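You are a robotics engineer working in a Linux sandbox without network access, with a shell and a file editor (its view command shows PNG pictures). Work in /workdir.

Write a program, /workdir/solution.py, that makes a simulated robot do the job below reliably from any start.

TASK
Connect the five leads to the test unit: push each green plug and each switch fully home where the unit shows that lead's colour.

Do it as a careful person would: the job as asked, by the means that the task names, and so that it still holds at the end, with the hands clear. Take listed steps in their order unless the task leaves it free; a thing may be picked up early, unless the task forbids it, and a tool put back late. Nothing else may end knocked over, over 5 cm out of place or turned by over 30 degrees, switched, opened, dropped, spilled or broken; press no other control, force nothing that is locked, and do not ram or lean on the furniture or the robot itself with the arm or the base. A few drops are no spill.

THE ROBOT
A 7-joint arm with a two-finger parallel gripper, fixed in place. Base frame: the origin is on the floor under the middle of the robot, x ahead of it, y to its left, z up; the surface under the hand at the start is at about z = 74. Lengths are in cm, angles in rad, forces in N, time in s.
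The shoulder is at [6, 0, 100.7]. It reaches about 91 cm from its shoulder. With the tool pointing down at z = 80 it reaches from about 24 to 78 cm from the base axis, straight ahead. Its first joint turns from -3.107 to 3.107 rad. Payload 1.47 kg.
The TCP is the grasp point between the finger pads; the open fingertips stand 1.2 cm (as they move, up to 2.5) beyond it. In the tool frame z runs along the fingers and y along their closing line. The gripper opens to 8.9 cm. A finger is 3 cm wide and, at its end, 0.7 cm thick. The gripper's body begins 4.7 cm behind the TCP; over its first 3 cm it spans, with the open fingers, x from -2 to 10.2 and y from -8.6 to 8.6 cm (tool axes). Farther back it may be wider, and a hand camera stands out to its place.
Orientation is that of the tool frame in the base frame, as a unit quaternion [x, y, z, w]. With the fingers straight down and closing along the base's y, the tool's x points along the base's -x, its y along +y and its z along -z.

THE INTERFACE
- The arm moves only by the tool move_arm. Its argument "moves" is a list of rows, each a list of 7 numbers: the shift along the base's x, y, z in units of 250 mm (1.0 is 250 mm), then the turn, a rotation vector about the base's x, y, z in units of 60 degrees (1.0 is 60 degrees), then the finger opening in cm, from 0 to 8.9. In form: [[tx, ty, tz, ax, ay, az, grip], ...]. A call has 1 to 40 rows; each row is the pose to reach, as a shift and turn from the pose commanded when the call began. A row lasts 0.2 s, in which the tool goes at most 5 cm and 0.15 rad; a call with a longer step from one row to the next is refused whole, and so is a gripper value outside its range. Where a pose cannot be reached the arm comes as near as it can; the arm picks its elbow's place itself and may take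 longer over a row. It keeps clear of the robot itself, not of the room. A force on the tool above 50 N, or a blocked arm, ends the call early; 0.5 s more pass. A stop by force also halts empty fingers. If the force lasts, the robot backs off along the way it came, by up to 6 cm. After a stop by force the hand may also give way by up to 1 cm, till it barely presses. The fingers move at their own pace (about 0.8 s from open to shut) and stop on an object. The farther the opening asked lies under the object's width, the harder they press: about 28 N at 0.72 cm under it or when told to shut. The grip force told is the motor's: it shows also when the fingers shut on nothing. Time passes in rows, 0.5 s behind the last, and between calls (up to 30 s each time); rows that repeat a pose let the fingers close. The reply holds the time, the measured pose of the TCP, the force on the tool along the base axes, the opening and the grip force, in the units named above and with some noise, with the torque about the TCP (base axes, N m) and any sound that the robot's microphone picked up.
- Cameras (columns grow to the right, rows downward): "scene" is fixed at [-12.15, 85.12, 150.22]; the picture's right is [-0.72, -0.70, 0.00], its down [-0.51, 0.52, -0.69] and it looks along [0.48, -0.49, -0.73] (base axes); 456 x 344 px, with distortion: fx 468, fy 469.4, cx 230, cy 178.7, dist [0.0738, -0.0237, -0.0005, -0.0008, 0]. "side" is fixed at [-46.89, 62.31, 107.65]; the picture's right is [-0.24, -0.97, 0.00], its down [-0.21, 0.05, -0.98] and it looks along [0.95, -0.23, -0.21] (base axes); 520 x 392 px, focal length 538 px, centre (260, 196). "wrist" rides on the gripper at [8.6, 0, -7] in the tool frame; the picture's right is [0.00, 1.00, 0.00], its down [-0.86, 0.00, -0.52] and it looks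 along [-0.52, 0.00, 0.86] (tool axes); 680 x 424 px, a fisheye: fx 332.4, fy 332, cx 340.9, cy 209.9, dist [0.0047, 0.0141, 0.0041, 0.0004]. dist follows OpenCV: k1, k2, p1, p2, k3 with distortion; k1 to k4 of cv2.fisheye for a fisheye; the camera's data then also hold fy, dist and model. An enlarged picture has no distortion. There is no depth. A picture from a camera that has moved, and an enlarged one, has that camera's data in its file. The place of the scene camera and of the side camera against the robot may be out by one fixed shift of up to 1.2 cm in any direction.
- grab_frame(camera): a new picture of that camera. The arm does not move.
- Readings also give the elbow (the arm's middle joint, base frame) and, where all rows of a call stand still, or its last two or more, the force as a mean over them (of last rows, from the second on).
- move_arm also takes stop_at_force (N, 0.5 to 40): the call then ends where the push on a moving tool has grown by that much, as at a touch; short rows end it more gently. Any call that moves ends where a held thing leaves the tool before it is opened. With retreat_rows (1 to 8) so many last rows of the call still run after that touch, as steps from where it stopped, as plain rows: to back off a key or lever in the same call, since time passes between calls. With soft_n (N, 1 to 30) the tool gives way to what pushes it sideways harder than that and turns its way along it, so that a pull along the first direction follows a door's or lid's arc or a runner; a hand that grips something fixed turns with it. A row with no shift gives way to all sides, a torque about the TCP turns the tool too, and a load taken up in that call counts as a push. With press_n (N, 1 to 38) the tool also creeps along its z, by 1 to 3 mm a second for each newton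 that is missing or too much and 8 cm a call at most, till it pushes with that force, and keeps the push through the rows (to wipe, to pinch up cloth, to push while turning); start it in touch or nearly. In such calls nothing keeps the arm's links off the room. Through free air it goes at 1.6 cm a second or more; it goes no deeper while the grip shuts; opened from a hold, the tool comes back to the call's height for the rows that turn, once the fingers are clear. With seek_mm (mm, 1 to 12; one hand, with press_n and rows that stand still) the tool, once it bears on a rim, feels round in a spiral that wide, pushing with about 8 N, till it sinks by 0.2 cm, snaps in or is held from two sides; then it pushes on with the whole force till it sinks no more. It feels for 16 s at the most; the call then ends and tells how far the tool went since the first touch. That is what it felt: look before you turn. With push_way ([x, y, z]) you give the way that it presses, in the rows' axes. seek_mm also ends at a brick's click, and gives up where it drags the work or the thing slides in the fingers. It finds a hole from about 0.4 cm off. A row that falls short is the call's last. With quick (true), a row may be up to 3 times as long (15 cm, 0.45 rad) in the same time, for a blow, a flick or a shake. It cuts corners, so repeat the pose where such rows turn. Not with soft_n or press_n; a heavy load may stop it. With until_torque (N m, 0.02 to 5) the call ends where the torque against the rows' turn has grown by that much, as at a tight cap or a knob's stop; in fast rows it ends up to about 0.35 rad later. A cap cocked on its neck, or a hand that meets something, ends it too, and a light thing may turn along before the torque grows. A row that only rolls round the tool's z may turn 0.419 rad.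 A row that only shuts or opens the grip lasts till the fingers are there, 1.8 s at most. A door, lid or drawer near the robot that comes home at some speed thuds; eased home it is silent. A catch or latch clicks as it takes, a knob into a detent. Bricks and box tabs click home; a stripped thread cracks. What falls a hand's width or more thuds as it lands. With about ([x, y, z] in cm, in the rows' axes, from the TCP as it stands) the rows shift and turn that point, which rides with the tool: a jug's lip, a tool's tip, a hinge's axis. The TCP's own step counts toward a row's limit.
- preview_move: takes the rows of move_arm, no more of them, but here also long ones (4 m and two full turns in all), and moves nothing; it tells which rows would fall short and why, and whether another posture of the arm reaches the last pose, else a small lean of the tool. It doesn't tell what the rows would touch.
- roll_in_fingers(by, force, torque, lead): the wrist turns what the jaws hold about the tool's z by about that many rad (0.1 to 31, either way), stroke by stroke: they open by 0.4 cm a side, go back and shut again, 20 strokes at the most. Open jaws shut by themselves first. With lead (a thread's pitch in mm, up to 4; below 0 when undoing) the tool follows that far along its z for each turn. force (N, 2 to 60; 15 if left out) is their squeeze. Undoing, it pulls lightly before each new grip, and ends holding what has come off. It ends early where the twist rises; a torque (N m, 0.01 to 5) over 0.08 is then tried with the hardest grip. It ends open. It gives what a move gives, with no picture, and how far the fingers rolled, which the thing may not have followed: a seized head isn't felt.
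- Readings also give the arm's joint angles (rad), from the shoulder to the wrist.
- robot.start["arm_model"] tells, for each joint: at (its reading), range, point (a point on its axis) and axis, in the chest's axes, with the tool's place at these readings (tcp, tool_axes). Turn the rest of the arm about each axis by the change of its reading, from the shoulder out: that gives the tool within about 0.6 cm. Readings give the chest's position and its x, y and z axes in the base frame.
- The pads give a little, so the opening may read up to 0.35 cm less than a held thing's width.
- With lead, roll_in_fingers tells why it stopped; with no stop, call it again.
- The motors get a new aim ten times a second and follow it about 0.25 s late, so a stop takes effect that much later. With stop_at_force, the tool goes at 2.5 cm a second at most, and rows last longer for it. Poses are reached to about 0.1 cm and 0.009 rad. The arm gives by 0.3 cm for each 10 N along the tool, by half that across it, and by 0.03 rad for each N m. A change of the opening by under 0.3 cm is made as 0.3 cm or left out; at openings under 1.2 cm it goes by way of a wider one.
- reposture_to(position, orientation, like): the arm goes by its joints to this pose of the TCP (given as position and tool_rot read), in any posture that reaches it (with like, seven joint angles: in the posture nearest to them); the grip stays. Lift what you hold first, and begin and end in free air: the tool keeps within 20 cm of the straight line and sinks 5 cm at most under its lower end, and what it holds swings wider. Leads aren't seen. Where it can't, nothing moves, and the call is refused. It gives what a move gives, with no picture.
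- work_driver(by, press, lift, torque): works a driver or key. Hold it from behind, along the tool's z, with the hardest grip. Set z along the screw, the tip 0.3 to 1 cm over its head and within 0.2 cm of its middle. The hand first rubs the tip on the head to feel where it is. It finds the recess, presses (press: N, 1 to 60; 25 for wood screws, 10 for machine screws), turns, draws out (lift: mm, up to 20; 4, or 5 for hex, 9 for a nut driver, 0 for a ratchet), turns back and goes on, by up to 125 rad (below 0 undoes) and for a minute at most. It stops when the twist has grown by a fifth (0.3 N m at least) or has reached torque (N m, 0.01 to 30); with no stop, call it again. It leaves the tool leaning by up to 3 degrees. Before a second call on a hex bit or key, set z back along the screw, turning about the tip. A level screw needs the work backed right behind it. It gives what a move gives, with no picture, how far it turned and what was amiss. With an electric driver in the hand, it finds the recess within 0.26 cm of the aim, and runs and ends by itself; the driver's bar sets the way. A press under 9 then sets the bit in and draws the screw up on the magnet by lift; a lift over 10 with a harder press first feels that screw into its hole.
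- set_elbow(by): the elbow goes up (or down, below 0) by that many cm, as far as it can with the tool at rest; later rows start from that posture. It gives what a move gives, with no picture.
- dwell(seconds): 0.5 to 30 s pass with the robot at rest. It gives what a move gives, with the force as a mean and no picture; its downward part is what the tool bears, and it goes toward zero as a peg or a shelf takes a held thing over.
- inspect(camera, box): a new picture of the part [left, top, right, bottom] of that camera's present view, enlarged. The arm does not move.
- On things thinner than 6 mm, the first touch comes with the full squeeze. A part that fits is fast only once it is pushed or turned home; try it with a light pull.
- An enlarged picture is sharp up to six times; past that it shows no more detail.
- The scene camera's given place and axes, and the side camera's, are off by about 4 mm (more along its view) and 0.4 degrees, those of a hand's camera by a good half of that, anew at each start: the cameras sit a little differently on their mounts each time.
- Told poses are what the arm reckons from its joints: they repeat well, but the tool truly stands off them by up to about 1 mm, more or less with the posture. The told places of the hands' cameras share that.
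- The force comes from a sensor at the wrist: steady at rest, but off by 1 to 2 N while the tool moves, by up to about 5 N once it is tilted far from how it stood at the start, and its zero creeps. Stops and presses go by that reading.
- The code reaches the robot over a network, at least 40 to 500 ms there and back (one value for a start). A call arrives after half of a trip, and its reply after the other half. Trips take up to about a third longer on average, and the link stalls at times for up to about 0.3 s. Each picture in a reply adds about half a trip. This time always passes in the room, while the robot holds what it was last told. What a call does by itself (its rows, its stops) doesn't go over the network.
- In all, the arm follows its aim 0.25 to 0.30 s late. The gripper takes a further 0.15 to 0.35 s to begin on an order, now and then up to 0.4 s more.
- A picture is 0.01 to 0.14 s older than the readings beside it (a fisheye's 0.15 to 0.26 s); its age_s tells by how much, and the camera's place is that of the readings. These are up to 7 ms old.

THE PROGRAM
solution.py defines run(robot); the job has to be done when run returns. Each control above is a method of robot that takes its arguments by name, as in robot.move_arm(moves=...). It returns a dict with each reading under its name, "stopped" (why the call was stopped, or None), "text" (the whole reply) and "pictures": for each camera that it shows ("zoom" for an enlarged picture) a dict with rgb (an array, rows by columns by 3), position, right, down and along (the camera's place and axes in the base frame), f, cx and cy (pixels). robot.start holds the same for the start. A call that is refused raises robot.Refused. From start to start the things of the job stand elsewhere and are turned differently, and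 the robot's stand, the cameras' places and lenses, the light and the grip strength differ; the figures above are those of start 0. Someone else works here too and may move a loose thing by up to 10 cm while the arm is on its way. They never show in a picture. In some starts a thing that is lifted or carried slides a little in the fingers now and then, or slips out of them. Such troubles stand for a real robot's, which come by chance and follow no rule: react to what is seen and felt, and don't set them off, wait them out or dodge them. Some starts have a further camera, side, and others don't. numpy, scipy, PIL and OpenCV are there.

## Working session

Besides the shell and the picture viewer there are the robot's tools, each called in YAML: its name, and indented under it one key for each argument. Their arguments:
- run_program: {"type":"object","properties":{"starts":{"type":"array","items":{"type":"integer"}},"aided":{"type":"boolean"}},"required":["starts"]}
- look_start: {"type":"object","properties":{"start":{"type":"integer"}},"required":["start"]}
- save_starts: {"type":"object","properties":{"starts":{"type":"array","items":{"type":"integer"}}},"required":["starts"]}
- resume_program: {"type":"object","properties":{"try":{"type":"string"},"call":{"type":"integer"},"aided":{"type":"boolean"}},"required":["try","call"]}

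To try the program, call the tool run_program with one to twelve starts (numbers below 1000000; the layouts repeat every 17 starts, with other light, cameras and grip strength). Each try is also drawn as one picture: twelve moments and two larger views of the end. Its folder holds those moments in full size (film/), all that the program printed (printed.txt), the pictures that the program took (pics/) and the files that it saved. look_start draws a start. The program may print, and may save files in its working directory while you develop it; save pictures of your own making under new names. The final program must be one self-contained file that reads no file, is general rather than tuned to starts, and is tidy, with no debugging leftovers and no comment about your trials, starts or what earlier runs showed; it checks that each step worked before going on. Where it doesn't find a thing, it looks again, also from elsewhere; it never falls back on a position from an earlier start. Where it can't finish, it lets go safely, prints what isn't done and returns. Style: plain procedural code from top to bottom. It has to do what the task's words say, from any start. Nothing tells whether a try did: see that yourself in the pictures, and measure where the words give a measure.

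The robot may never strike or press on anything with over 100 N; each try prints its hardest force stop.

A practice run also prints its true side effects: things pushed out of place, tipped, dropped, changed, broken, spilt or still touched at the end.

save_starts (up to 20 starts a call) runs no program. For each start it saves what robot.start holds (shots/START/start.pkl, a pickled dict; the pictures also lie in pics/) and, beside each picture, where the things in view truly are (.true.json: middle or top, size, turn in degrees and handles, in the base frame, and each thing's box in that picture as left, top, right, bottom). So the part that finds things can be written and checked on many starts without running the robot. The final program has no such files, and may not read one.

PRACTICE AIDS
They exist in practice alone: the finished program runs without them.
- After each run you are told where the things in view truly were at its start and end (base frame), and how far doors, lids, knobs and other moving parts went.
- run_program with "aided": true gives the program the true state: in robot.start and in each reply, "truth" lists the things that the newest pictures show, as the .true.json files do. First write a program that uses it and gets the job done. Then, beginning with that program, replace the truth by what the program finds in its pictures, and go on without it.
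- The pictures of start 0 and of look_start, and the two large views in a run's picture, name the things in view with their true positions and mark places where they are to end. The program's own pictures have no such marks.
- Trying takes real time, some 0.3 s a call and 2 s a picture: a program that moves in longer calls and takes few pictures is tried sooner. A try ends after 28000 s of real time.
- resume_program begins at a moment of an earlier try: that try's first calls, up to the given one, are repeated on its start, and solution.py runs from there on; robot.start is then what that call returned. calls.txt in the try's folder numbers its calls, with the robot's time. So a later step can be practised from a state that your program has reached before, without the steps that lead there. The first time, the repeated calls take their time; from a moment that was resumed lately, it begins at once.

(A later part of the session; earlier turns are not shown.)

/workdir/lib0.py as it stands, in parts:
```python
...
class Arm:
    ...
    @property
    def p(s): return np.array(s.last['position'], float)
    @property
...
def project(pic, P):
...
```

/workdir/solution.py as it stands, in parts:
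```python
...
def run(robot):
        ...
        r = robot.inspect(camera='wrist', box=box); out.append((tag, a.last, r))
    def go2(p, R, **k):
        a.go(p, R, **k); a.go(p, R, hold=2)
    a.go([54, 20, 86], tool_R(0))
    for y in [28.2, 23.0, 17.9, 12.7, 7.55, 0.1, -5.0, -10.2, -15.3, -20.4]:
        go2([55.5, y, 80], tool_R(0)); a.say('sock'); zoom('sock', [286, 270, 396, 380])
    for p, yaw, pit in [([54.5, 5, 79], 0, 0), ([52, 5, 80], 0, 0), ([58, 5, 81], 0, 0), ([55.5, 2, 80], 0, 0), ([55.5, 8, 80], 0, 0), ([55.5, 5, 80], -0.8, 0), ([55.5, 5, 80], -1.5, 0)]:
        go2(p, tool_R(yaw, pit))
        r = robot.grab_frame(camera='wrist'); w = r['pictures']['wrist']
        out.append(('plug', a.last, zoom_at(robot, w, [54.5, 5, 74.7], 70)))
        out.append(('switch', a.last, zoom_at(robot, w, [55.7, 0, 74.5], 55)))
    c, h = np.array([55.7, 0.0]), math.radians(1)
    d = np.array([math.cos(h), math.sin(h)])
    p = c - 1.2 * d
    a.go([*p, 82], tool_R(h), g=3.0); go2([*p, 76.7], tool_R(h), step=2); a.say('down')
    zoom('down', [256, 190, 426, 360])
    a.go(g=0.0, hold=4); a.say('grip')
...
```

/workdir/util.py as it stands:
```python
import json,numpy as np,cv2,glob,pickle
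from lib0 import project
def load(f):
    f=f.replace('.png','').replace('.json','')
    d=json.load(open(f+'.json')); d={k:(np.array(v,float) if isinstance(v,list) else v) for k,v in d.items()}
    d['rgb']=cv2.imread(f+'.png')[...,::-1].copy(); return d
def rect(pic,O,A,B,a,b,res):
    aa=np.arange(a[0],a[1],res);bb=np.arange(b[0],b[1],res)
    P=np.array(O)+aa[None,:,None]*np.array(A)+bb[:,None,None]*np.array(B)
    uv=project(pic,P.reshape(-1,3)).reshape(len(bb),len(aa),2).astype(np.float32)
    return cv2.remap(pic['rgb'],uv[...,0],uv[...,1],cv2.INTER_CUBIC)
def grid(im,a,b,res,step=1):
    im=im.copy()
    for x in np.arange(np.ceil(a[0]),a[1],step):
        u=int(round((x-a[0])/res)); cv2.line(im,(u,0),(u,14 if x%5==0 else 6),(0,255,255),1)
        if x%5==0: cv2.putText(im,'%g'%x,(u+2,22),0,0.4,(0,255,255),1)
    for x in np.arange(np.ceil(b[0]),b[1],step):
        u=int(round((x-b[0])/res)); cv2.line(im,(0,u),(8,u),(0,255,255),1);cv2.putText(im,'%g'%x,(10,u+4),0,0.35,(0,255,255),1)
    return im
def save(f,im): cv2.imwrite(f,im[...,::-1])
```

View /workdir/tmp/a.png

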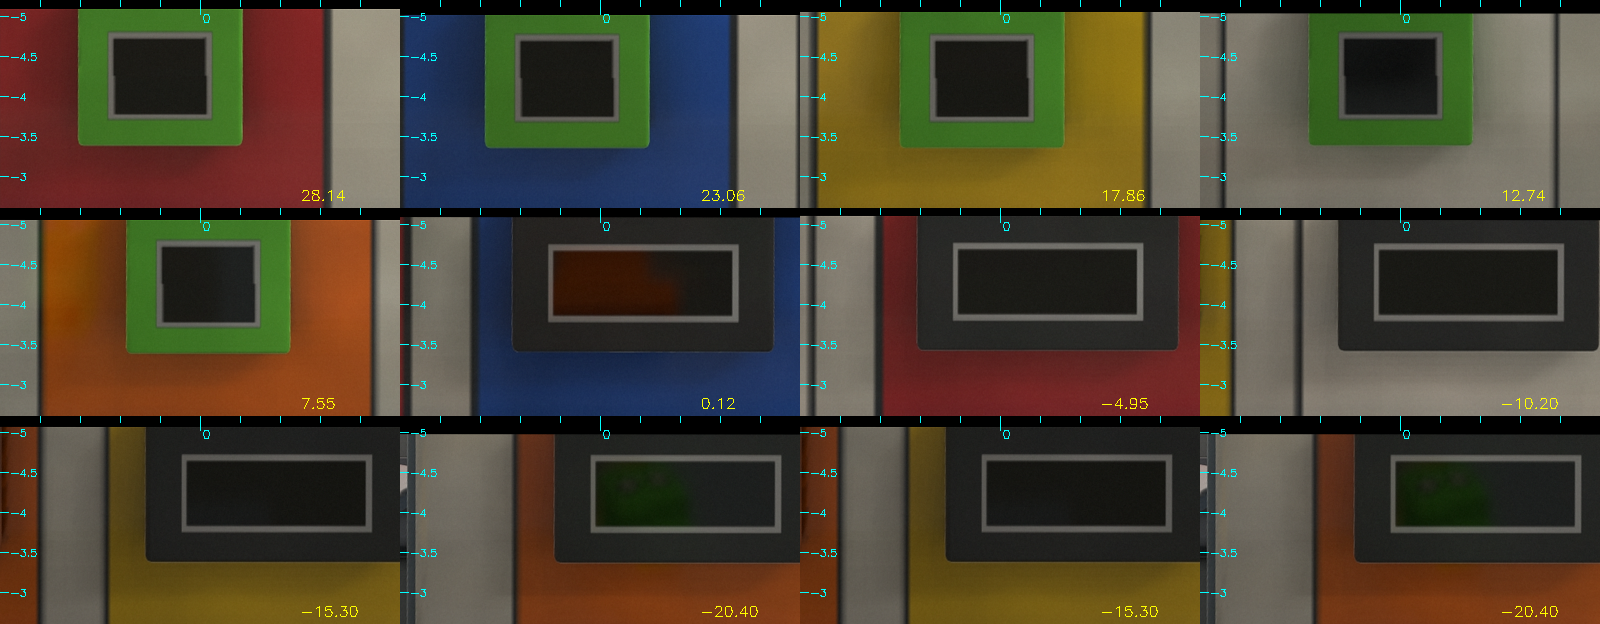

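```bash
cd /workdir && cat > fitlib.py <<'EOF'
import numpy as np, cv2, math
from scipy.spatial.transform import Rotation as Rot
from lib0 import project

PAINT = {'red': (180, 48, 55), 'orange': (235, 105, 35), 'yellow': (215, 175, 35), 'blue': (42, 85, 180),
         'white': (215, 212, 205), 'green': (90, 175, 50), 'black': (48, 48, 48), 'hole': (20, 20, 20),
         'steel': (72, 70, 80), 'rim': (125, 125, 120), 'table': (105, 112, 112), 'face': (135, 132, 120)}

def features(rgb):
    rgb = np.asarray(rgb, np.float32)
    r, g, b = rgb[..., 0], rgb[..., 1], rgb[..., 2]
    top = np.maximum(np.maximum(r, g), b) + 20
    return np.stack([0.45 * np.log(top / 130), (r - g) / top, ((r + g) / 2 - b) / top], -1)

def prism(paint, a0, a1, outline, taper=1.0, axis=0):
    outline = np.asarray(outline, float); n = len(outline); mid = outline.mean(0)
    V = np.vstack([np.c_[np.full(n, a0), outline], np.c_[np.full(n, a1), mid + (outline - mid) * taper]])
    V = np.roll(V, axis, 1)
    i = np.arange(n); j = (i + 1) % n
    N = np.vstack([np.cross(V[j] - V[i], V[i + n] - V[i]), np.roll([[1, 0, 0], [1, 0, 0]], axis, 1)])
    on = np.vstack([V[:n], V[0], V[n]])
    N = N / np.linalg.norm(N, axis=1)[:, None] * np.sign(((on - V.mean(0)) * N).sum(1))[:, None]
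    return dict(paint=paint, N=N, d=(N * on).sum(1), A=V[np.r_[i, i + n, i]], B=V[np.r_[j, j + n, i + n]])

def oblong(w, h, cut=0.0, at=(0, 0)):
    a, b = w / 2, h / 2
    if cut:
        return np.array([(a, b - cut), (a - cut, b), (cut - a, b), (-a, b - cut), (-a, cut - b), (cut - a, -b), (a - cut, -b), (a, cut - b)]) + at
    return np.array([(a, b), (-a, b), (-a, -b), (a, -b)]) + at

def disc(r, at=(0, 0), n=20):
    t = np.arange(n) * 2 * np.pi / n
    return np.c_[np.cos(t), np.sin(t)] * r + at

def cast(parts, eye, dirs):
    best = np.full(len(dirs), np.inf); who = np.full(len(dirs), -1)
    for k, part in enumerate(parts):
        den = dirs @ part['N'].T
        t = (part['d'] - part['N'] @ eye) / np.where(np.abs(den) < 1e-12, 1e-12, den)
        near = np.where(den < 0, t, -np.inf).max(1); far = np.where(den >= 0, t, np.inf).min(1)
        hit = (near < far) & (near > 0) & (near < best)
        best[hit] = near[hit]; who[hit] = k
    return who, best

def edge_samples(parts, step):
    P, T = [], []
    for part in parts:
        if part['paint'] is None: continue
        for a, b in zip(part['A'], part['B']):
            L = np.linalg.norm(b - a); n = max(1, int(round(L / step)))
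            if L < 0.02: continue
            P.append(a + np.outer((np.arange(n) + 0.5) / n, b - a)); T.append(np.tile((b - a) / L, (n, 1)))
    return np.vstack(P), np.vstack(T)

def visible_edges(parts, eye, P, T, back='table'):
    D = P - eye
    S = np.cross(D, T); S /= np.linalg.norm(S, axis=1)[:, None] + 1e-9
    wa, ta = cast(parts, eye, D + 0.002 * S); wb, tb = cast(parts, eye, D - 0.002 * S)
    paints = [p['paint'] for p in parts] + [back]
    F = np.array([features(PAINT[p]) if p else [np.nan] * 3 for p in paints])
    step = F[wa] - F[wb]
    size = np.nan_to_num(np.linalg.norm(step, axis=1))
    L = np.linalg.norm(D, axis=1)
    ok = (size > 0.08) & (np.abs(np.minimum(ta, tb) - 1) * L < 0.03)
    return ok, S, step / np.maximum(size, 1e-6)[:, None], size

def measure(pic, P, T, S, want, reach):
    uv = project(pic, P)
    t = project(pic, P + 0.01 * T) - uv; t /= np.linalg.norm(t, axis=1)[:, None] + 1e-12
    n = np.c_[-t[:, 1], t[:, 0]]
    n *= np.sign(((project(pic, P + 0.01 * S) - uv) * n).sum(1))[:, None]
    s = np.arange(-reach - 2, reach + 2.1, 1.0)
    g = (uv[:, None] + s[None, :, None] * n[:, None]).astype(np.float32)
    prof = cv2.remap(pic['feat'], g[..., 0], g[..., 1], cv2.INTER_LINEAR, borderMode=cv2.BORDER_REPLICATE)
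    d = np.einsum('nsk,nk->ns', prof[:, 2:] - prof[:, :-2], want); s = s[1:-1]
    k = 1 + np.argmax((d * (1 - 0.6 * (s / (reach + 1)) ** 2))[:, 1:-1], 1); i = np.arange(len(P))
    a, b, c = d[i, k - 1], d[i, k], d[i, k + 1]
    off = s[k] + np.clip(0.5 * (c - a) / np.maximum(2 * b - a - c, 1e-6), -0.7, 0.7)
    h, w = pic['feat'].shape[:2]
    inside = (uv[:, 0] > 3) & (uv[:, 0] < w - 4) & (uv[:, 1] > 3) & (uv[:, 1] < h - 4)
    return uv + off[:, None] * n, n, np.where(inside, b, np.nan)

def prep(pic):
    pic = dict(pic); pic['feat'] = cv2.GaussianBlur(features(pic['rgb']), (0, 0), 1.0); return pic
EOF
cat > ba.py <<'EOF'
import pickle, sys
from fitlib import *
from util import *
from scipy.optimize import least_squares
np.set_printoptions(precision=3, suppress=True, linewidth=150)
D0 = dict(pn_w=1.0, pn_h=0.85, pn_l=0.8, pb_w=1.2, pb_h=1.4, pb_l=1.1, neck_r=0.38, sl0=2.55, sl1=5.3, sl_r=0.7, boot_l=0.8, boot_r0=0.38, boot_r1=0.27, scr_x=1.35, scr_y=0.26, scr_r=0.13, ring_r=0.18,
          sn_w=2.0, sn_h=0.65, sn_l=0.8, sf_w=2.4, sf_h=0.9, sf_l=0.6, sb_w=1.6, sb_h=1.0, sb_1=3.3, sboot_l=0.7, dot_x=0.55, dot_y=0.48, dot_r=0.1,
          g_w=1.27, g_h=1.06, g_t=0.06, gb_w=2.0, gb_h=1.8, k_w=2.32, k_h=0.94, k_t=0.06, kb_w=3.2, kb_h=1.75, blk=0.5, pat_w=4.2, pat_lo=2.2, pat_hi=2.2)
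def plug(D, c):
    b0 = -D['pn_l']; b1 = b0 - D['pb_l']; top = D['pb_h'] / 2
    parts = [prism('green', b0, 0, oblong(D['pn_w'], D['pn_h'])), prism('green', b1, b0, oblong(D['pb_w'], D['pb_h'], 0.04)),
             prism(c, -D['sl0'], b1, disc(D['neck_r'])), prism('steel', -D['sl1'], -D['sl0'], disc(D['sl_r'], n=28)),
             prism(c, -D['sl1'], -D['sl1'] - D['boot_l'], disc(D['boot_r0']), D['boot_r1'] / D['boot_r0']), prism(None, -9, -D['sl1'] - D['boot_l'], disc(0.22, n=8))]
    for s in (-1, 1):
        at = (-D['scr_x'], s * D['scr_y'])
        parts += [prism('hole', top, top + 0.003, disc(D['ring_r'], at, 12), axis=2), prism('white', top, top + 0.006, disc(D['scr_r'], at, 12), axis=2)]
    return parts
def switch(D, c):
    b0 = -D['sn_l']; b1 = b0 - D['sf_l']; top = D['sn_h'] / 2
    parts = [prism('black', b0, 0, oblong(D['sn_w'], D['sn_h'])), prism(c, b1, b0, oblong(D['sf_w'], D['sf_h'], 0.05)),
             prism(c, -D['sb_1'], b1, oblong(D['sb_w'], D['sb_h'], 0.12)),
             prism(c, -D['sb_1'], -D['sb_1'] - D['sboot_l'], disc(D['boot_r0']), D['boot_r1'] / D['boot_r0']), prism(None, -7, -D['sb_1'] - D['sboot_l'], disc(0.22, n=8))]
    for s in (-1, 1):
        parts += [prism('hole', top, top + 0.003, disc(D['dot_r'], (-D['dot_x'], s * D['dot_y']), 12), axis=2)]
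    return parts
def socket(D, kind, c):
    k = 'g' if kind == 'plug' else 'k'
    w, h, t = D[k + '_w'], D[k + '_h'], D[k + '_t']
    return [prism('green' if kind == 'plug' else 'black', 0, D['blk'], oblong(D[k + 'b_w'], D[k + 'b_h'])), prism('rim', -0.003, 0, oblong(w, h)), prism('hole', -0.006, 0, oblong(w - 2 * t, h - 2 * t)),
            prism(c, D['blk'], D['blk'] + 0.003, oblong(D['pat_w'], D['pat_lo'] + D['pat_hi'], at=(0, (D['pat_hi'] - D['pat_lo']) / 2))),
            prism('hole', D['blk'] + 0.003, D['blk'] + 0.006, oblong(D['pat_w'] + 0.1, D['pat_lo'] + D['pat_hi'] + 0.1, at=(0, (D['pat_hi'] - D['pat_lo']) / 2)))]
def mounted(pic, m):
    p = dict(pic); B = np.array([pic['right'], pic['down'], pic['along']]).T
    p['position'] = pic['position'] + B @ m[:3]
    B = B @ Rot.from_rotvec(m[3:6]).as_matrix()
    p['right'], p['down'], p['along'] = B.T
    return p
def topo(parts, step, counts=None):
    P, T, C = [], [], []; k = 0
    for part in parts:
        if part['paint'] is None: continue
        L = np.linalg.norm(part['B'] - part['A'], axis=1)
        n = np.where(L < 0.02, 0, np.maximum(1, np.round(L / step))).astype(int) if counts is None else counts[k]
        k += 1; C.append(n)
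        idx = np.repeat(np.arange(len(n)), n); fr = np.concatenate([(np.arange(m) + 0.5) / max(m, 1) for m in n])
        d = (part['B'] - part['A'])[idx]
        P.append(part['A'][idx] + fr[:, None] * d); T.append(d / np.linalg.norm(d, axis=1)[:, None])
    return np.vstack(P), np.vstack(T), C
if __name__ == '__main__':
    out = pickle.load(open('runs/006_start3/out.pkl', 'rb'))
    views = []
    names = ['red', 'blue', 'yellow', 'white', 'orange', 'blue', 'red', 'white', 'yellow', 'orange']
    U = [23.5, 18.5, 13.5, 8.5, 3.5, -3.5, -8.5, -13.5, -18.5, -23.5]
    for i, (tag, last, r) in enumerate(out):
        if tag == 'sock': views.append((prep(r['pictures']['zoom']), ('sock', 'plug' if i < 5 else 'switch', names[i], U[i])))
        if tag in ('plug', 'switch'): views.append((prep(r['pictures']['zoom']), (tag,)))
    R3 = 'runs/003_start3/pics/'
    for n, i in [('005', 4), ('010', 4), ('007', 5), ('011', 5)]: views.append((prep(load(R3 + n + '_zoom')), ('sock', 'plug' if i < 5 else 'switch', names[i], U[i])))
    for n, t in [('017', 'plug'), ('025', 'plug'), ('018', 'switch'), ('026', 'switch')]: views.append((prep(load(R3 + n + '_zoom')), (t,)))
    keys = list(D0)
    x0 = np.r_[[0.1, 0, 0.65, 0, 0, 0], [61.06, 4.03, 78.0, 0], [57.55, 5.05, 74.7, 0.017, 0], [57.7, 0.03, 74.5, 0.017], [D0[k] for k in keys], np.zeros(3 * len(views))]
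    sig = np.r_[[0.5, 0.5, 0.8, 0.006, 0.006, 0.006], [0.3, 0.3, 0.02, 0.003], [0.1, 0.04, 0.005, 0.02, 0.02], [0.1, 0.04, 0.02, 0.02], [0.003 if k in ('sl_r', 'pb_h') else 0.1 for k in keys], np.full(3 * len(views), 0.035)]
    def setup(x, vi):
        pic, w = views[vi]; D = dict(zip(keys, x[19:19 + len(keys)]))
        p = mounted(pic, x[:6]); p['position'] = p['position'] + x[19 + len(keys) + 3 * vi:][:3]
        if w[0] == 'sock':
            R = Rot.from_euler('z', x[9]).as_matrix(); return p, socket(D, w[1], w[2]), R, x[6:9] + R @ [0, w[3], 0]
        if w[0] == 'plug': return p, plug(D, 'orange'), Rot.from_euler('ZX', x[13:15]).as_matrix(), x[10:13]
        return p, switch(D, 'orange'), Rot.from_euler('z', x[18]).as_matrix(), x[15:18]
    x = x0.copy(); nb = 19 + len(keys)
    for reach in (22, 22, 14, 10, 7, 5, 4, 3):
        H = np.diag(1 / sig ** 2); g = (x0 - x) / sig ** 2; allr = []
        for vi in range(len(views)):
            p, parts, R, t = setup(x, vi); P, T, C = topo(parts, 0.08)
            ok, S, want, size = visible_edges(parts, R.T @ (p['position'] - t), P, T, 'face' if views[vi][1][0] == 'sock' else 'table')
            q, n, st = measure(p, P[ok] @ R.T + t, T[ok] @ R.T, S[ok] @ R.T, want[ok], reach)
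            def res(x):
                p, parts, R, t = setup(x, vi); P = topo(parts, 0, C)[0][ok]
                return ((q - project(p, P @ R.T + t)) * n).sum(1)
            r = res(x); w = np.nan_to_num(np.clip(st / size[ok] / 0.2, 0, 1)) / (1 + (r / (reach / 3)) ** 2) ** 2
            kind = views[vi][1][0]
            idx = [i for i in range(19)] + [19 + i for i, k in enumerate(keys) if (kind == 'sock') == (i >= keys.index('g_w')) and reach < 20] + [nb + 3 * vi + k for k in range(3)]
            J = np.zeros((len(r), len(x)))
            for i in idx:
                e = np.zeros(len(x)); e[i] = 1e-4; J[:, i] = (r - res(x + e)) / 1e-4
            H += J.T @ (J * w[:, None]) / 4; g += J.T @ (w * r) / 4; allr.append(np.sqrt((w * r * r).sum() / (w.sum() + 1e-9)))
        x = x + np.linalg.solve(H, g); print(reach, np.mean(allr), x[:19], flush=True)
    print({k: round(float(v), 3) for k, v in zip(keys, x[19:])}); print(x[nb:].reshape(-1, 3).std(0), np.array(allr))
    pickle.dump((x[:19], dict(zip(keys, x[19:]))), open('ba.pkl', 'wb'))
    ims = []
    for vi in [4, 5, 10, 11, 22, 23, 25, 27, 28, 29, 30, 31]:
        p, parts, R, t = setup(x, vi); P, T, C = topo(parts, 0.05)
        ok = visible_edges(parts, R.T @ (p['position'] - t), P, T, 'face' if views[vi][1][0] == 'sock' else 'table')[0]
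        im = p['rgb'].copy()
        for u, v in project(p, P[ok] @ R.T + t): cv2.circle(im, (int(u * 8), int(v * 8)), 10, (255, 0, 255), -1, cv2.LINE_AA, 3)
        ims.append(cv2.resize(im, (450, 450), interpolation=cv2.INTER_AREA))
    save('tmp/a.png', np.vstack([np.hstack(ims[i:i + 4]) for i in (0, 4, 8)]))
EOF
time python3 ba.py
```

```text
22 8.140644569587145 [ 0.394  0.044  0.645  0.001 -0.02   0.01  61.068  4.041 77.957  0.006 57.548  5.064 74.703  0.005  0.088 57.629  0.004 74.502  0.003]
22 5.296796173217751 [ 0.075  0.015  0.613 -0.003 -0.     0.003 61.197  4.158 77.926  0.    57.535  5.118 74.708  0.017  0.148 57.71   0.066 74.452  0.018]
14 2.817807039966696 [-0.033  0.123  0.736  0.002  0.006  0.    60.874  4.168 78.051 -0.002 57.569  5.116 74.701  0.02   0.157 57.649  0.163 74.486  0.023]
10 1.682297720821222 [-0.06   0.117  0.739  0.001  0.007 -0.001 60.872  4.159 78.057 -0.002 57.564  5.112 74.7    0.022  0.153 57.64   0.163 74.493  0.025]
7 1.2265812679445975 [-0.07   0.092  0.7   -0.     0.007 -0.001 60.939  4.155 78.039 -0.002 57.563  5.111 74.7    0.023  0.145 57.638  0.146 74.496  0.025]
5 0.9407741344540939 [-0.069  0.069  0.666 -0.002  0.006 -0.001 61.001  4.153 78.021 -0.002 57.561  5.111 74.7    0.024  0.133 57.636  0.129 74.498  0.025]
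4 0.7603082440845341 [-0.062  0.055  0.651 -0.002  0.006 -0.001 61.031  4.15  78.011 -0.002 57.556  5.108 74.7    0.024  0.118 57.63   0.119 74.497  0.025]
3 0.5760681016340006 [-0.057  0.049  0.639 -0.002  0.005 -0.001 61.051  4.144 78.004 -0.001 57.552  5.103 74.7    0.024  0.106 57.623  0.109 74.496  0.024]
{'pn_w': 0.992, 'pn_h': 0.821, 'pn_l': 0.803, 'pb_w': 1.149, 'pb_h': 1.401, 'pb_l': 1.074, 'neck_r': 0.412, 'sl0': 2.551, 'sl1': 5.337, 'sl_r': 0.695, 'boot_l': 0.759, 'boot_r0': 0.454, 'boot_r1': 0.264, 'scr_x': 1.336, 'scr_y': 0.239, 'scr_r': 0.111, 'ring_r': 0.161, 'sn_w': 2.011, 'sn_h': 0.688, 'sn_l': 0.766, 'sf_w': 2.387, 'sf_h': 0.985, 'sf_l': 0.615, 'sb_w': 1.559, 'sb_h': 0.991, 'sb_1': 3.247, 'sboot_l': 0.717, 'dot_x': 0.507, 'dot_y': 0.482, 'dot_r': 0.116, 'g_w': 1.269, 'g_h': 1.066, 'g_t': 0.081, 'gb_w': 2.001, 'gb_h': 1.694, 'k_w': 2.331, 'k_h': 0.948, 'k_t': 0.081, 'kb_w': 3.173, 'kb_h': 1.666, 'blk': 0.457, 'pat_w': 4.142, 'pat_lo': 2.14, 'pat_hi': 2.112}
[0.035 0.039 0.029] [0.678 0.577 0.511 0.531 0.585 0.566 0.557 0.469 0.411 0.397 0.713 0.796 0.905 0.386 0.721 0.321 0.861 1.04  0.926 0.351 0.528 0.376 0.506 0.483
 0.525 0.485 0.52  0.613 0.641 0.608 0.534 0.313]
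real	0m21.951s
user	0m38.431s
sys	0m0.542s
```

View /workdir/tmp/a.png

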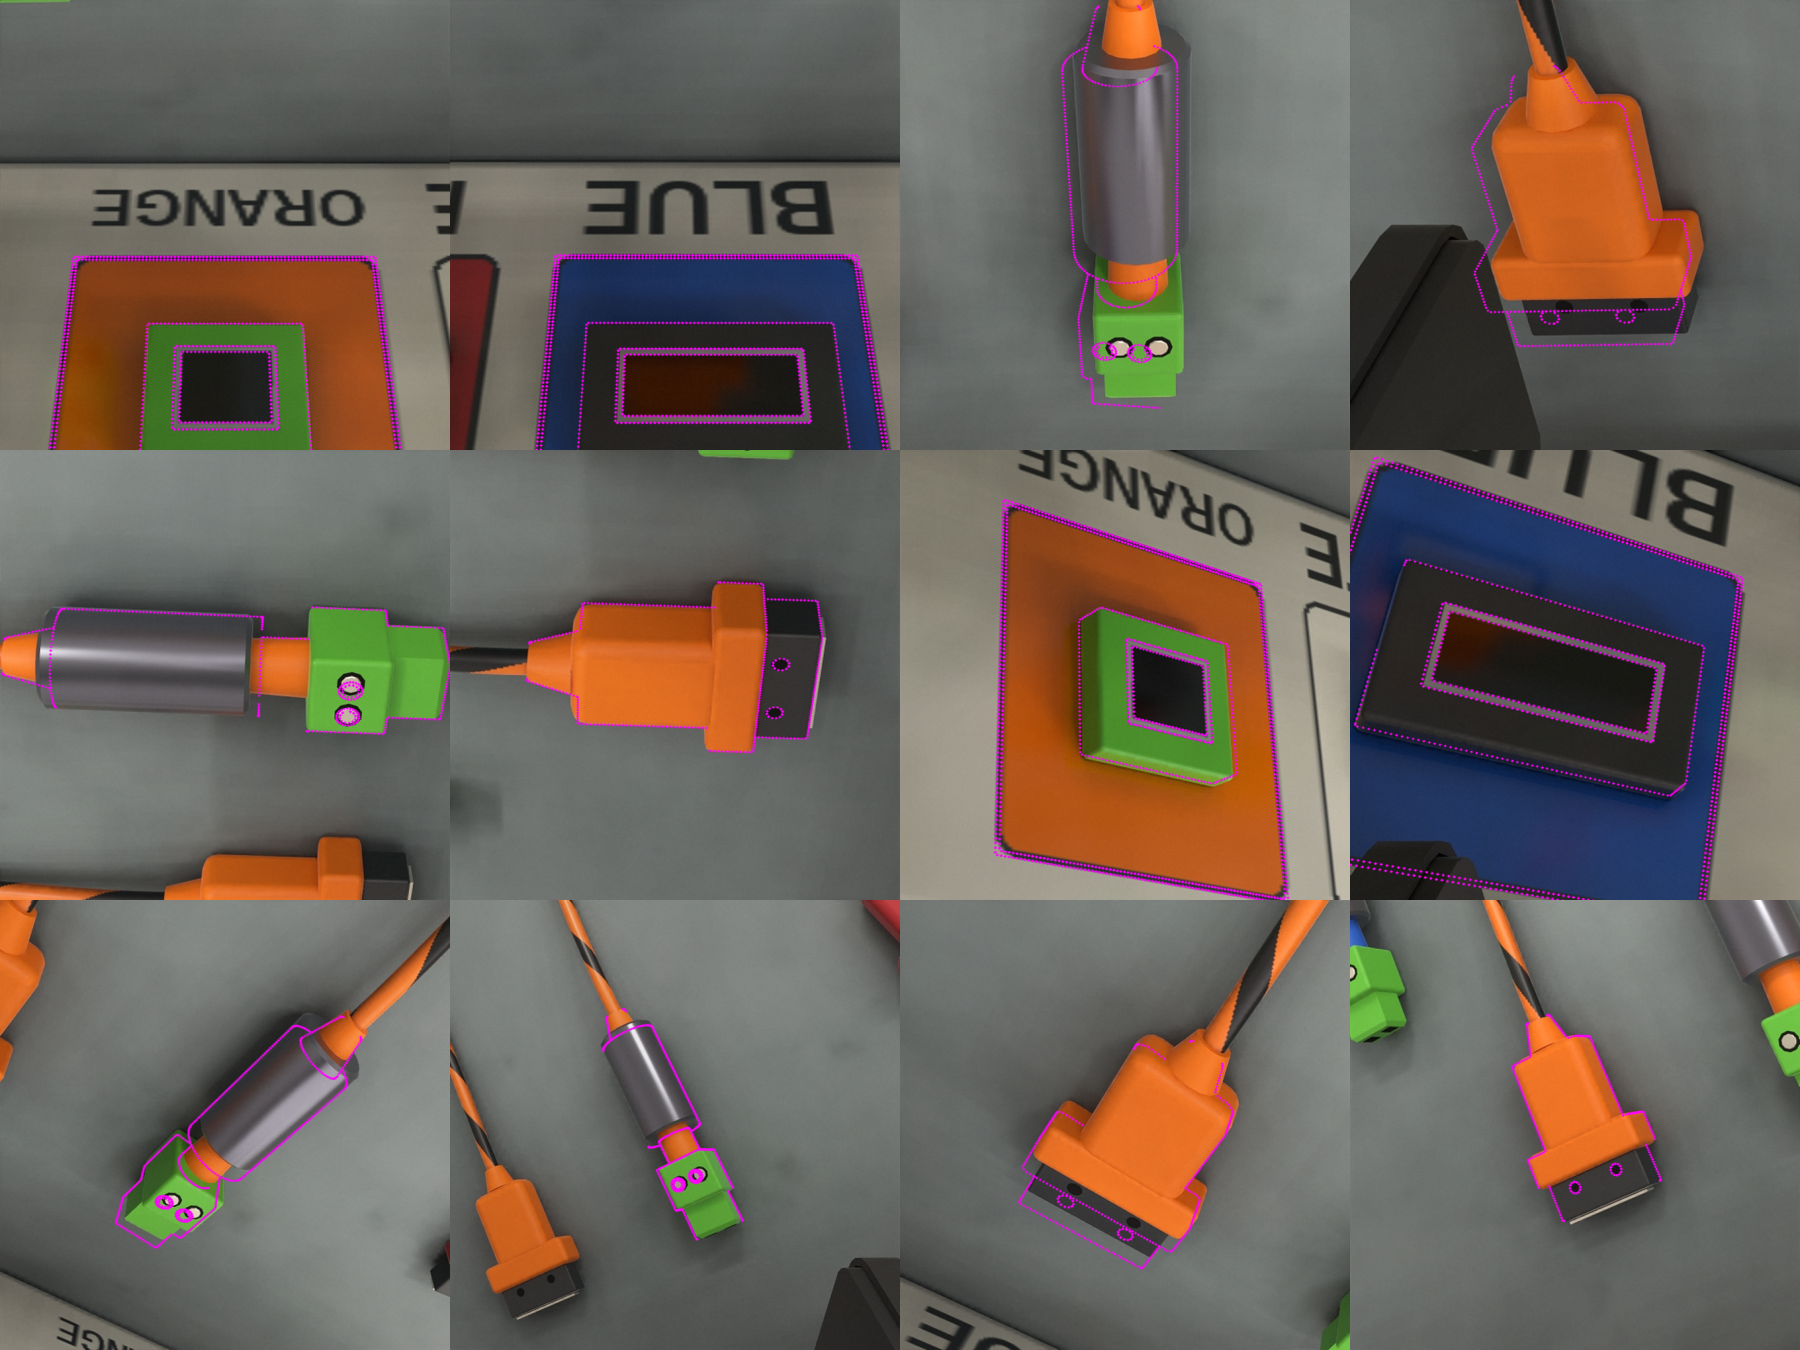

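```bash
cd /workdir && cat >> fitlib.py <<'EOF'

def best_shift(pic, P, T, S, want, reach):
    uv = project(pic, P)
    t = project(pic, P + 0.01 * T) - uv; t /= np.linalg.norm(t, axis=1)[:, None] + 1e-12
    n = np.c_[-t[:, 1], t[:, 0]]
    n *= np.sign(((project(pic, P + 0.01 * S) - uv) * n).sum(1))[:, None]
    s = np.arange(-1.5 * reach - 4, 1.5 * reach + 4.1, 1.0)
    g = (uv[:, None] + s[None, :, None] * n[:, None]).astype(np.float32)
    prof = cv2.remap(pic['feat'], g[..., 0], g[..., 1], cv2.INTER_LINEAR, borderMode=cv2.BORDER_REPLICATE)
    d = np.einsum('nsk,nk->ns', prof[:, 6:] - prof[:, :-6], want); s = s[3:-3]
    q = np.arange(-reach, reach + 1, 2.0); Q = np.stack(np.meshgrid(q, q), -1).reshape(-1, 2)
    k = np.clip(np.round(n @ Q.T - s[0]).astype(int), 0, len(s) - 1)
    return Q[np.argmax(np.take_along_axis(np.clip(d, 0, 0.3), k, 1).sum(0))]
EOF
python3 - <<'EOF'
s=open('/workdir/ba.py').read()
s=s.replace("for reach in (22, 22, 14, 10, 7, 5, 4, 3):","for reach in (50, 50, 40, 10, 10, 8, 8, 6, 6, 4, 4, 4, 3, 3):")
s=s.replace("q, n, st = measure(p, P[ok] @ R.T + t, T[ok] @ R.T, S[ok] @ R.T, want[ok], reach)",
"""q, n, st = measure(p, P[ok] @ R.T + t, T[ok] @ R.T, S[ok] @ R.T, want[ok], reach)
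            if reach > 30: q = project(p, P[ok] @ R.T + t) + best_shift(p, P[ok] @ R.T + t, T[ok] @ R.T, S[ok] @ R.T, want[ok], reach)""")
s=s.replace("[0.1, 0.04, 0.005, 0.02, 0.02]","[0.1, 0.04, 0.005, 0.02, 0.002]").replace("np.full(3 * len(views), 0.035)","np.full(3 * len(views), 0.05)")
open('/workdir/ba.py','w').write(s)
EOF
time python3 ba.py | tail -8
```

```text
4 0.5512168157347745 [-0.159  0.075  0.684 -0.001  0.005 -0.002 61.014  4.063 78.012 -0.002 57.425  5.094 74.7    0.026  0.002 57.567  0.091 74.496  0.025]
4 0.53305852749228 [-0.16   0.076  0.679 -0.001  0.005 -0.002 61.017  4.061 78.011 -0.002 57.421  5.093 74.7    0.027  0.002 57.566  0.088 74.495  0.026]
4 0.5211558064917889 [-0.161  0.078  0.676 -0.001  0.005 -0.002 61.017  4.06  78.01  -0.002 57.418  5.092 74.7    0.027  0.002 57.564  0.086 74.495  0.026]
3 0.4305094028653651 [-0.162  0.08   0.66  -0.001  0.005 -0.002 61.035  4.059 78.005 -0.001 57.415  5.09  74.7    0.027  0.002 57.563  0.08  74.495  0.026]
3 0.4210712891233373 [-0.162  0.083  0.658 -0.     0.005 -0.002 61.035  4.058 78.005 -0.001 57.413  5.089 74.7    0.026  0.001 57.561  0.079 74.495  0.026]
{'pn_w': 1.01, 'pn_h': 0.829, 'pn_l': 0.757, 'pb_w': 1.199, 'pb_h': 1.402, 'pb_l': 1.061, 'neck_r': 0.411, 'sl0': 2.489, 'sl1': 5.305, 'sl_r': 0.695, 'boot_l': 0.726, 'boot_r0': 0.398, 'boot_r1': 0.269, 'scr_x': 1.267, 'scr_y': 0.261, 'scr_r': 0.136, 'ring_r': 0.186, 'sn_w': 2.018, 'sn_h': 0.684, 'sn_l': 0.766, 'sf_w': 2.382, 'sf_h': 0.983, 'sf_l': 0.606, 'sb_w': 1.553, 'sb_h': 0.99, 'sb_1': 3.226, 'sboot_l': 0.712, 'dot_x': 0.503, 'dot_y': 0.48, 'dot_r': 0.116, 'g_w': 1.266, 'g_h': 1.065, 'g_t': 0.081, 'gb_w': 1.995, 'gb_h': 1.692, 'k_w': 2.313, 'k_h': 0.945, 'k_t': 0.081, 'kb_w': 3.163, 'kb_h': 1.664, 'blk': 0.46, 'pat_w': 4.137, 'pat_lo':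 2.138, 'pat_hi': 2.232}
[0.03  0.015 0.025] [0.642 0.477 0.411 0.437 0.466 0.497 0.442 0.396 0.404 0.42  0.35  0.393 0.324 0.345 0.334 0.357 0.417 0.366 0.391 0.342 0.492 0.363 0.393 0.513
 0.624 0.491 0.37  0.467 0.417 0.395 0.404 0.334]
real	0m37.060s
user	1m8.015s
sys	0m0.511s
```

View /workdir/tmp/a.png

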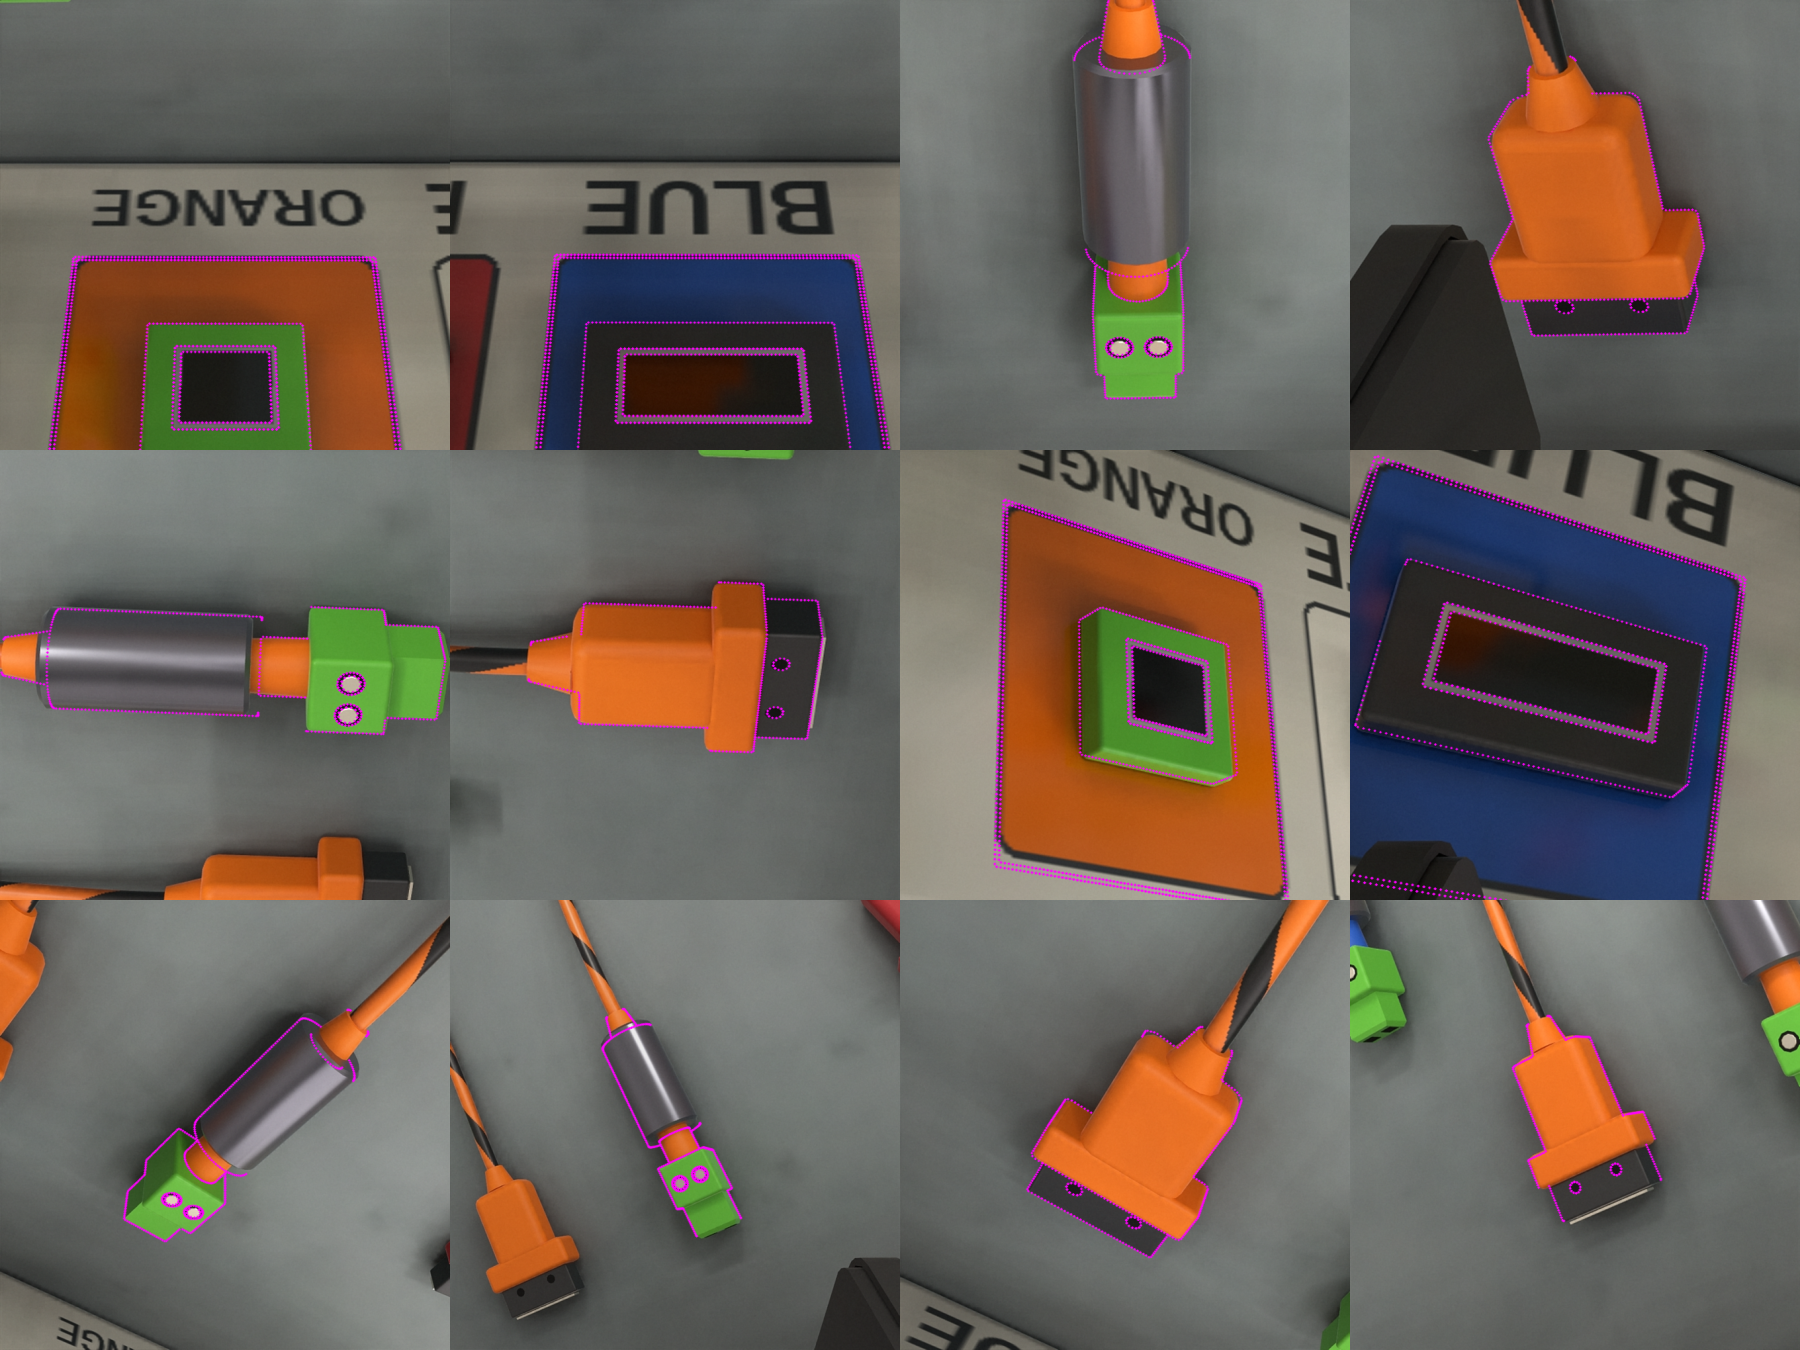

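```bash
cd /workdir && sed -i 's/sl0=2.55, sl1=5.3, sl_r=0.7, boot_l=0.8/sl0=2.62, sl1=5.42, sl_r=0.7, boot_l=0.65/; s/pn_l=0.8, pb_w=1.2, pb_h=1.4, pb_l=1.1/pn_l=0.76, pb_w=1.2, pb_h=1.4, pb_l=1.06/; s/scr_x=1.35/scr_x=1.27/; s/pat_w=4.2, pat_lo=2.2, pat_hi=2.2/pat_w=4.14, pat_lo=2.13, pat_hi=2.12/; s/sb_1=3.3/sb_1=3.28/' ba.py && python3 ba.py | tail -5 | head -3
cat > fing.py <<'EOF'
from ba import *
x,D=pickle.load(open('ba.pkl','rb')); m=x[:6]
out=pickle.load(open('runs/006_start3/out.pkl','rb'))
o5=pickle.load(open('runs/005_start3/out.pkl','rb'))
views=[(r['pictures']['zoom'],last) for tag,last,r in out if tag in ('down','after')]
views+=[(out[24-1][2]['pictures']['zoom'],out[23][1])][:0]
views+=[(r['pictures']['zoom'],last) for tag,last,r in out if tag=='before'][:1]
views+=[(out[11][2]['pictures']['zoom'],out[11][1])]
o3=pickle.load(open('runs/003_start3/out.pkl','rb'))
ims=[]
for pic,last in views:
    p=mounted(pic,m); R=Rot.from_quat(last['tool_rot']).as_matrix(); t=np.array(last['position']); w=last['gripper_width']
    print(w, R.T@(p['position']-t))
    tip=2.55-5.5+math.sqrt(5.5**2-(w/2-0.85)**2)
    a=(-7,7) if w>5 else (-3.5,3.5);b=(-3,3);res=0.01
    if w>5: a=(-7,0)
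    im=rect(p,t+R@[1.5,0,0],R[:,1],-R[:,2],a,b,res)
    ims.append(grid(im,a,b,res,0.5))
save('tmp/a.png',np.vstack([np.hstack(ims[:2]),np.hstack(ims[2:])]))
EOF
python3 fing.py
```

```text
3 0.4267154203199627 [-0.141  0.098  0.651  0.     0.004 -0.001 61.045  4.059 78.006 -0.001 57.415  5.09  74.7    0.025  0.001 57.562  0.077 74.496  0.025]
3 0.4093475291388128 [-0.136  0.097  0.645  0.     0.004 -0.001 61.048  4.058 78.006 -0.001 57.414  5.089 74.7    0.025  0.001 57.56   0.074 74.496  0.025]
{'pn_w': 1.01, 'pn_h': 0.836, 'pn_l': 0.753, 'pb_w': 1.199, 'pb_h': 1.402, 'pb_l': 1.058, 'neck_r': 0.408, 'sl0': 2.683, 'sl1': 5.415, 'sl_r': 0.695, 'boot_l': 0.617, 'boot_r0': 0.374, 'boot_r1': 0.269, 'scr_x': 1.263, 'scr_y': 0.261, 'scr_r': 0.136, 'ring_r': 0.186, 'sn_w': 2.02, 'sn_h': 0.683, 'sn_l': 0.766, 'sf_w': 2.384, 'sf_h': 0.984, 'sf_l': 0.607, 'sb_w': 1.552, 'sb_h': 0.995, 'sb_1': 3.225, 'sboot_l': 0.713, 'dot_x': 0.504, 'dot_y': 0.481, 'dot_r': 0.116, 'g_w': 1.267, 'g_h': 1.065, 'g_t': 0.082, 'gb_w': 1.998, 'gb_h': 1.696, 'k_w': 2.324, 'k_h': 0.948, 'k_t': 0.081, 'kb_w': 3.165, 'kb_h': 1.666, 'blk': 0.49, 'pat_w': 4.143, 'pat_lo': 2.159, 'pat_hi': 2.086}
2.96 [ 8.152 -0.058 -6.494]
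3.01 [ 8.154 -0.057 -6.466]
1.6 [ 8.166 -0.087 -6.512]
8.88 [ 8.164 -0.035 -6.488]
```

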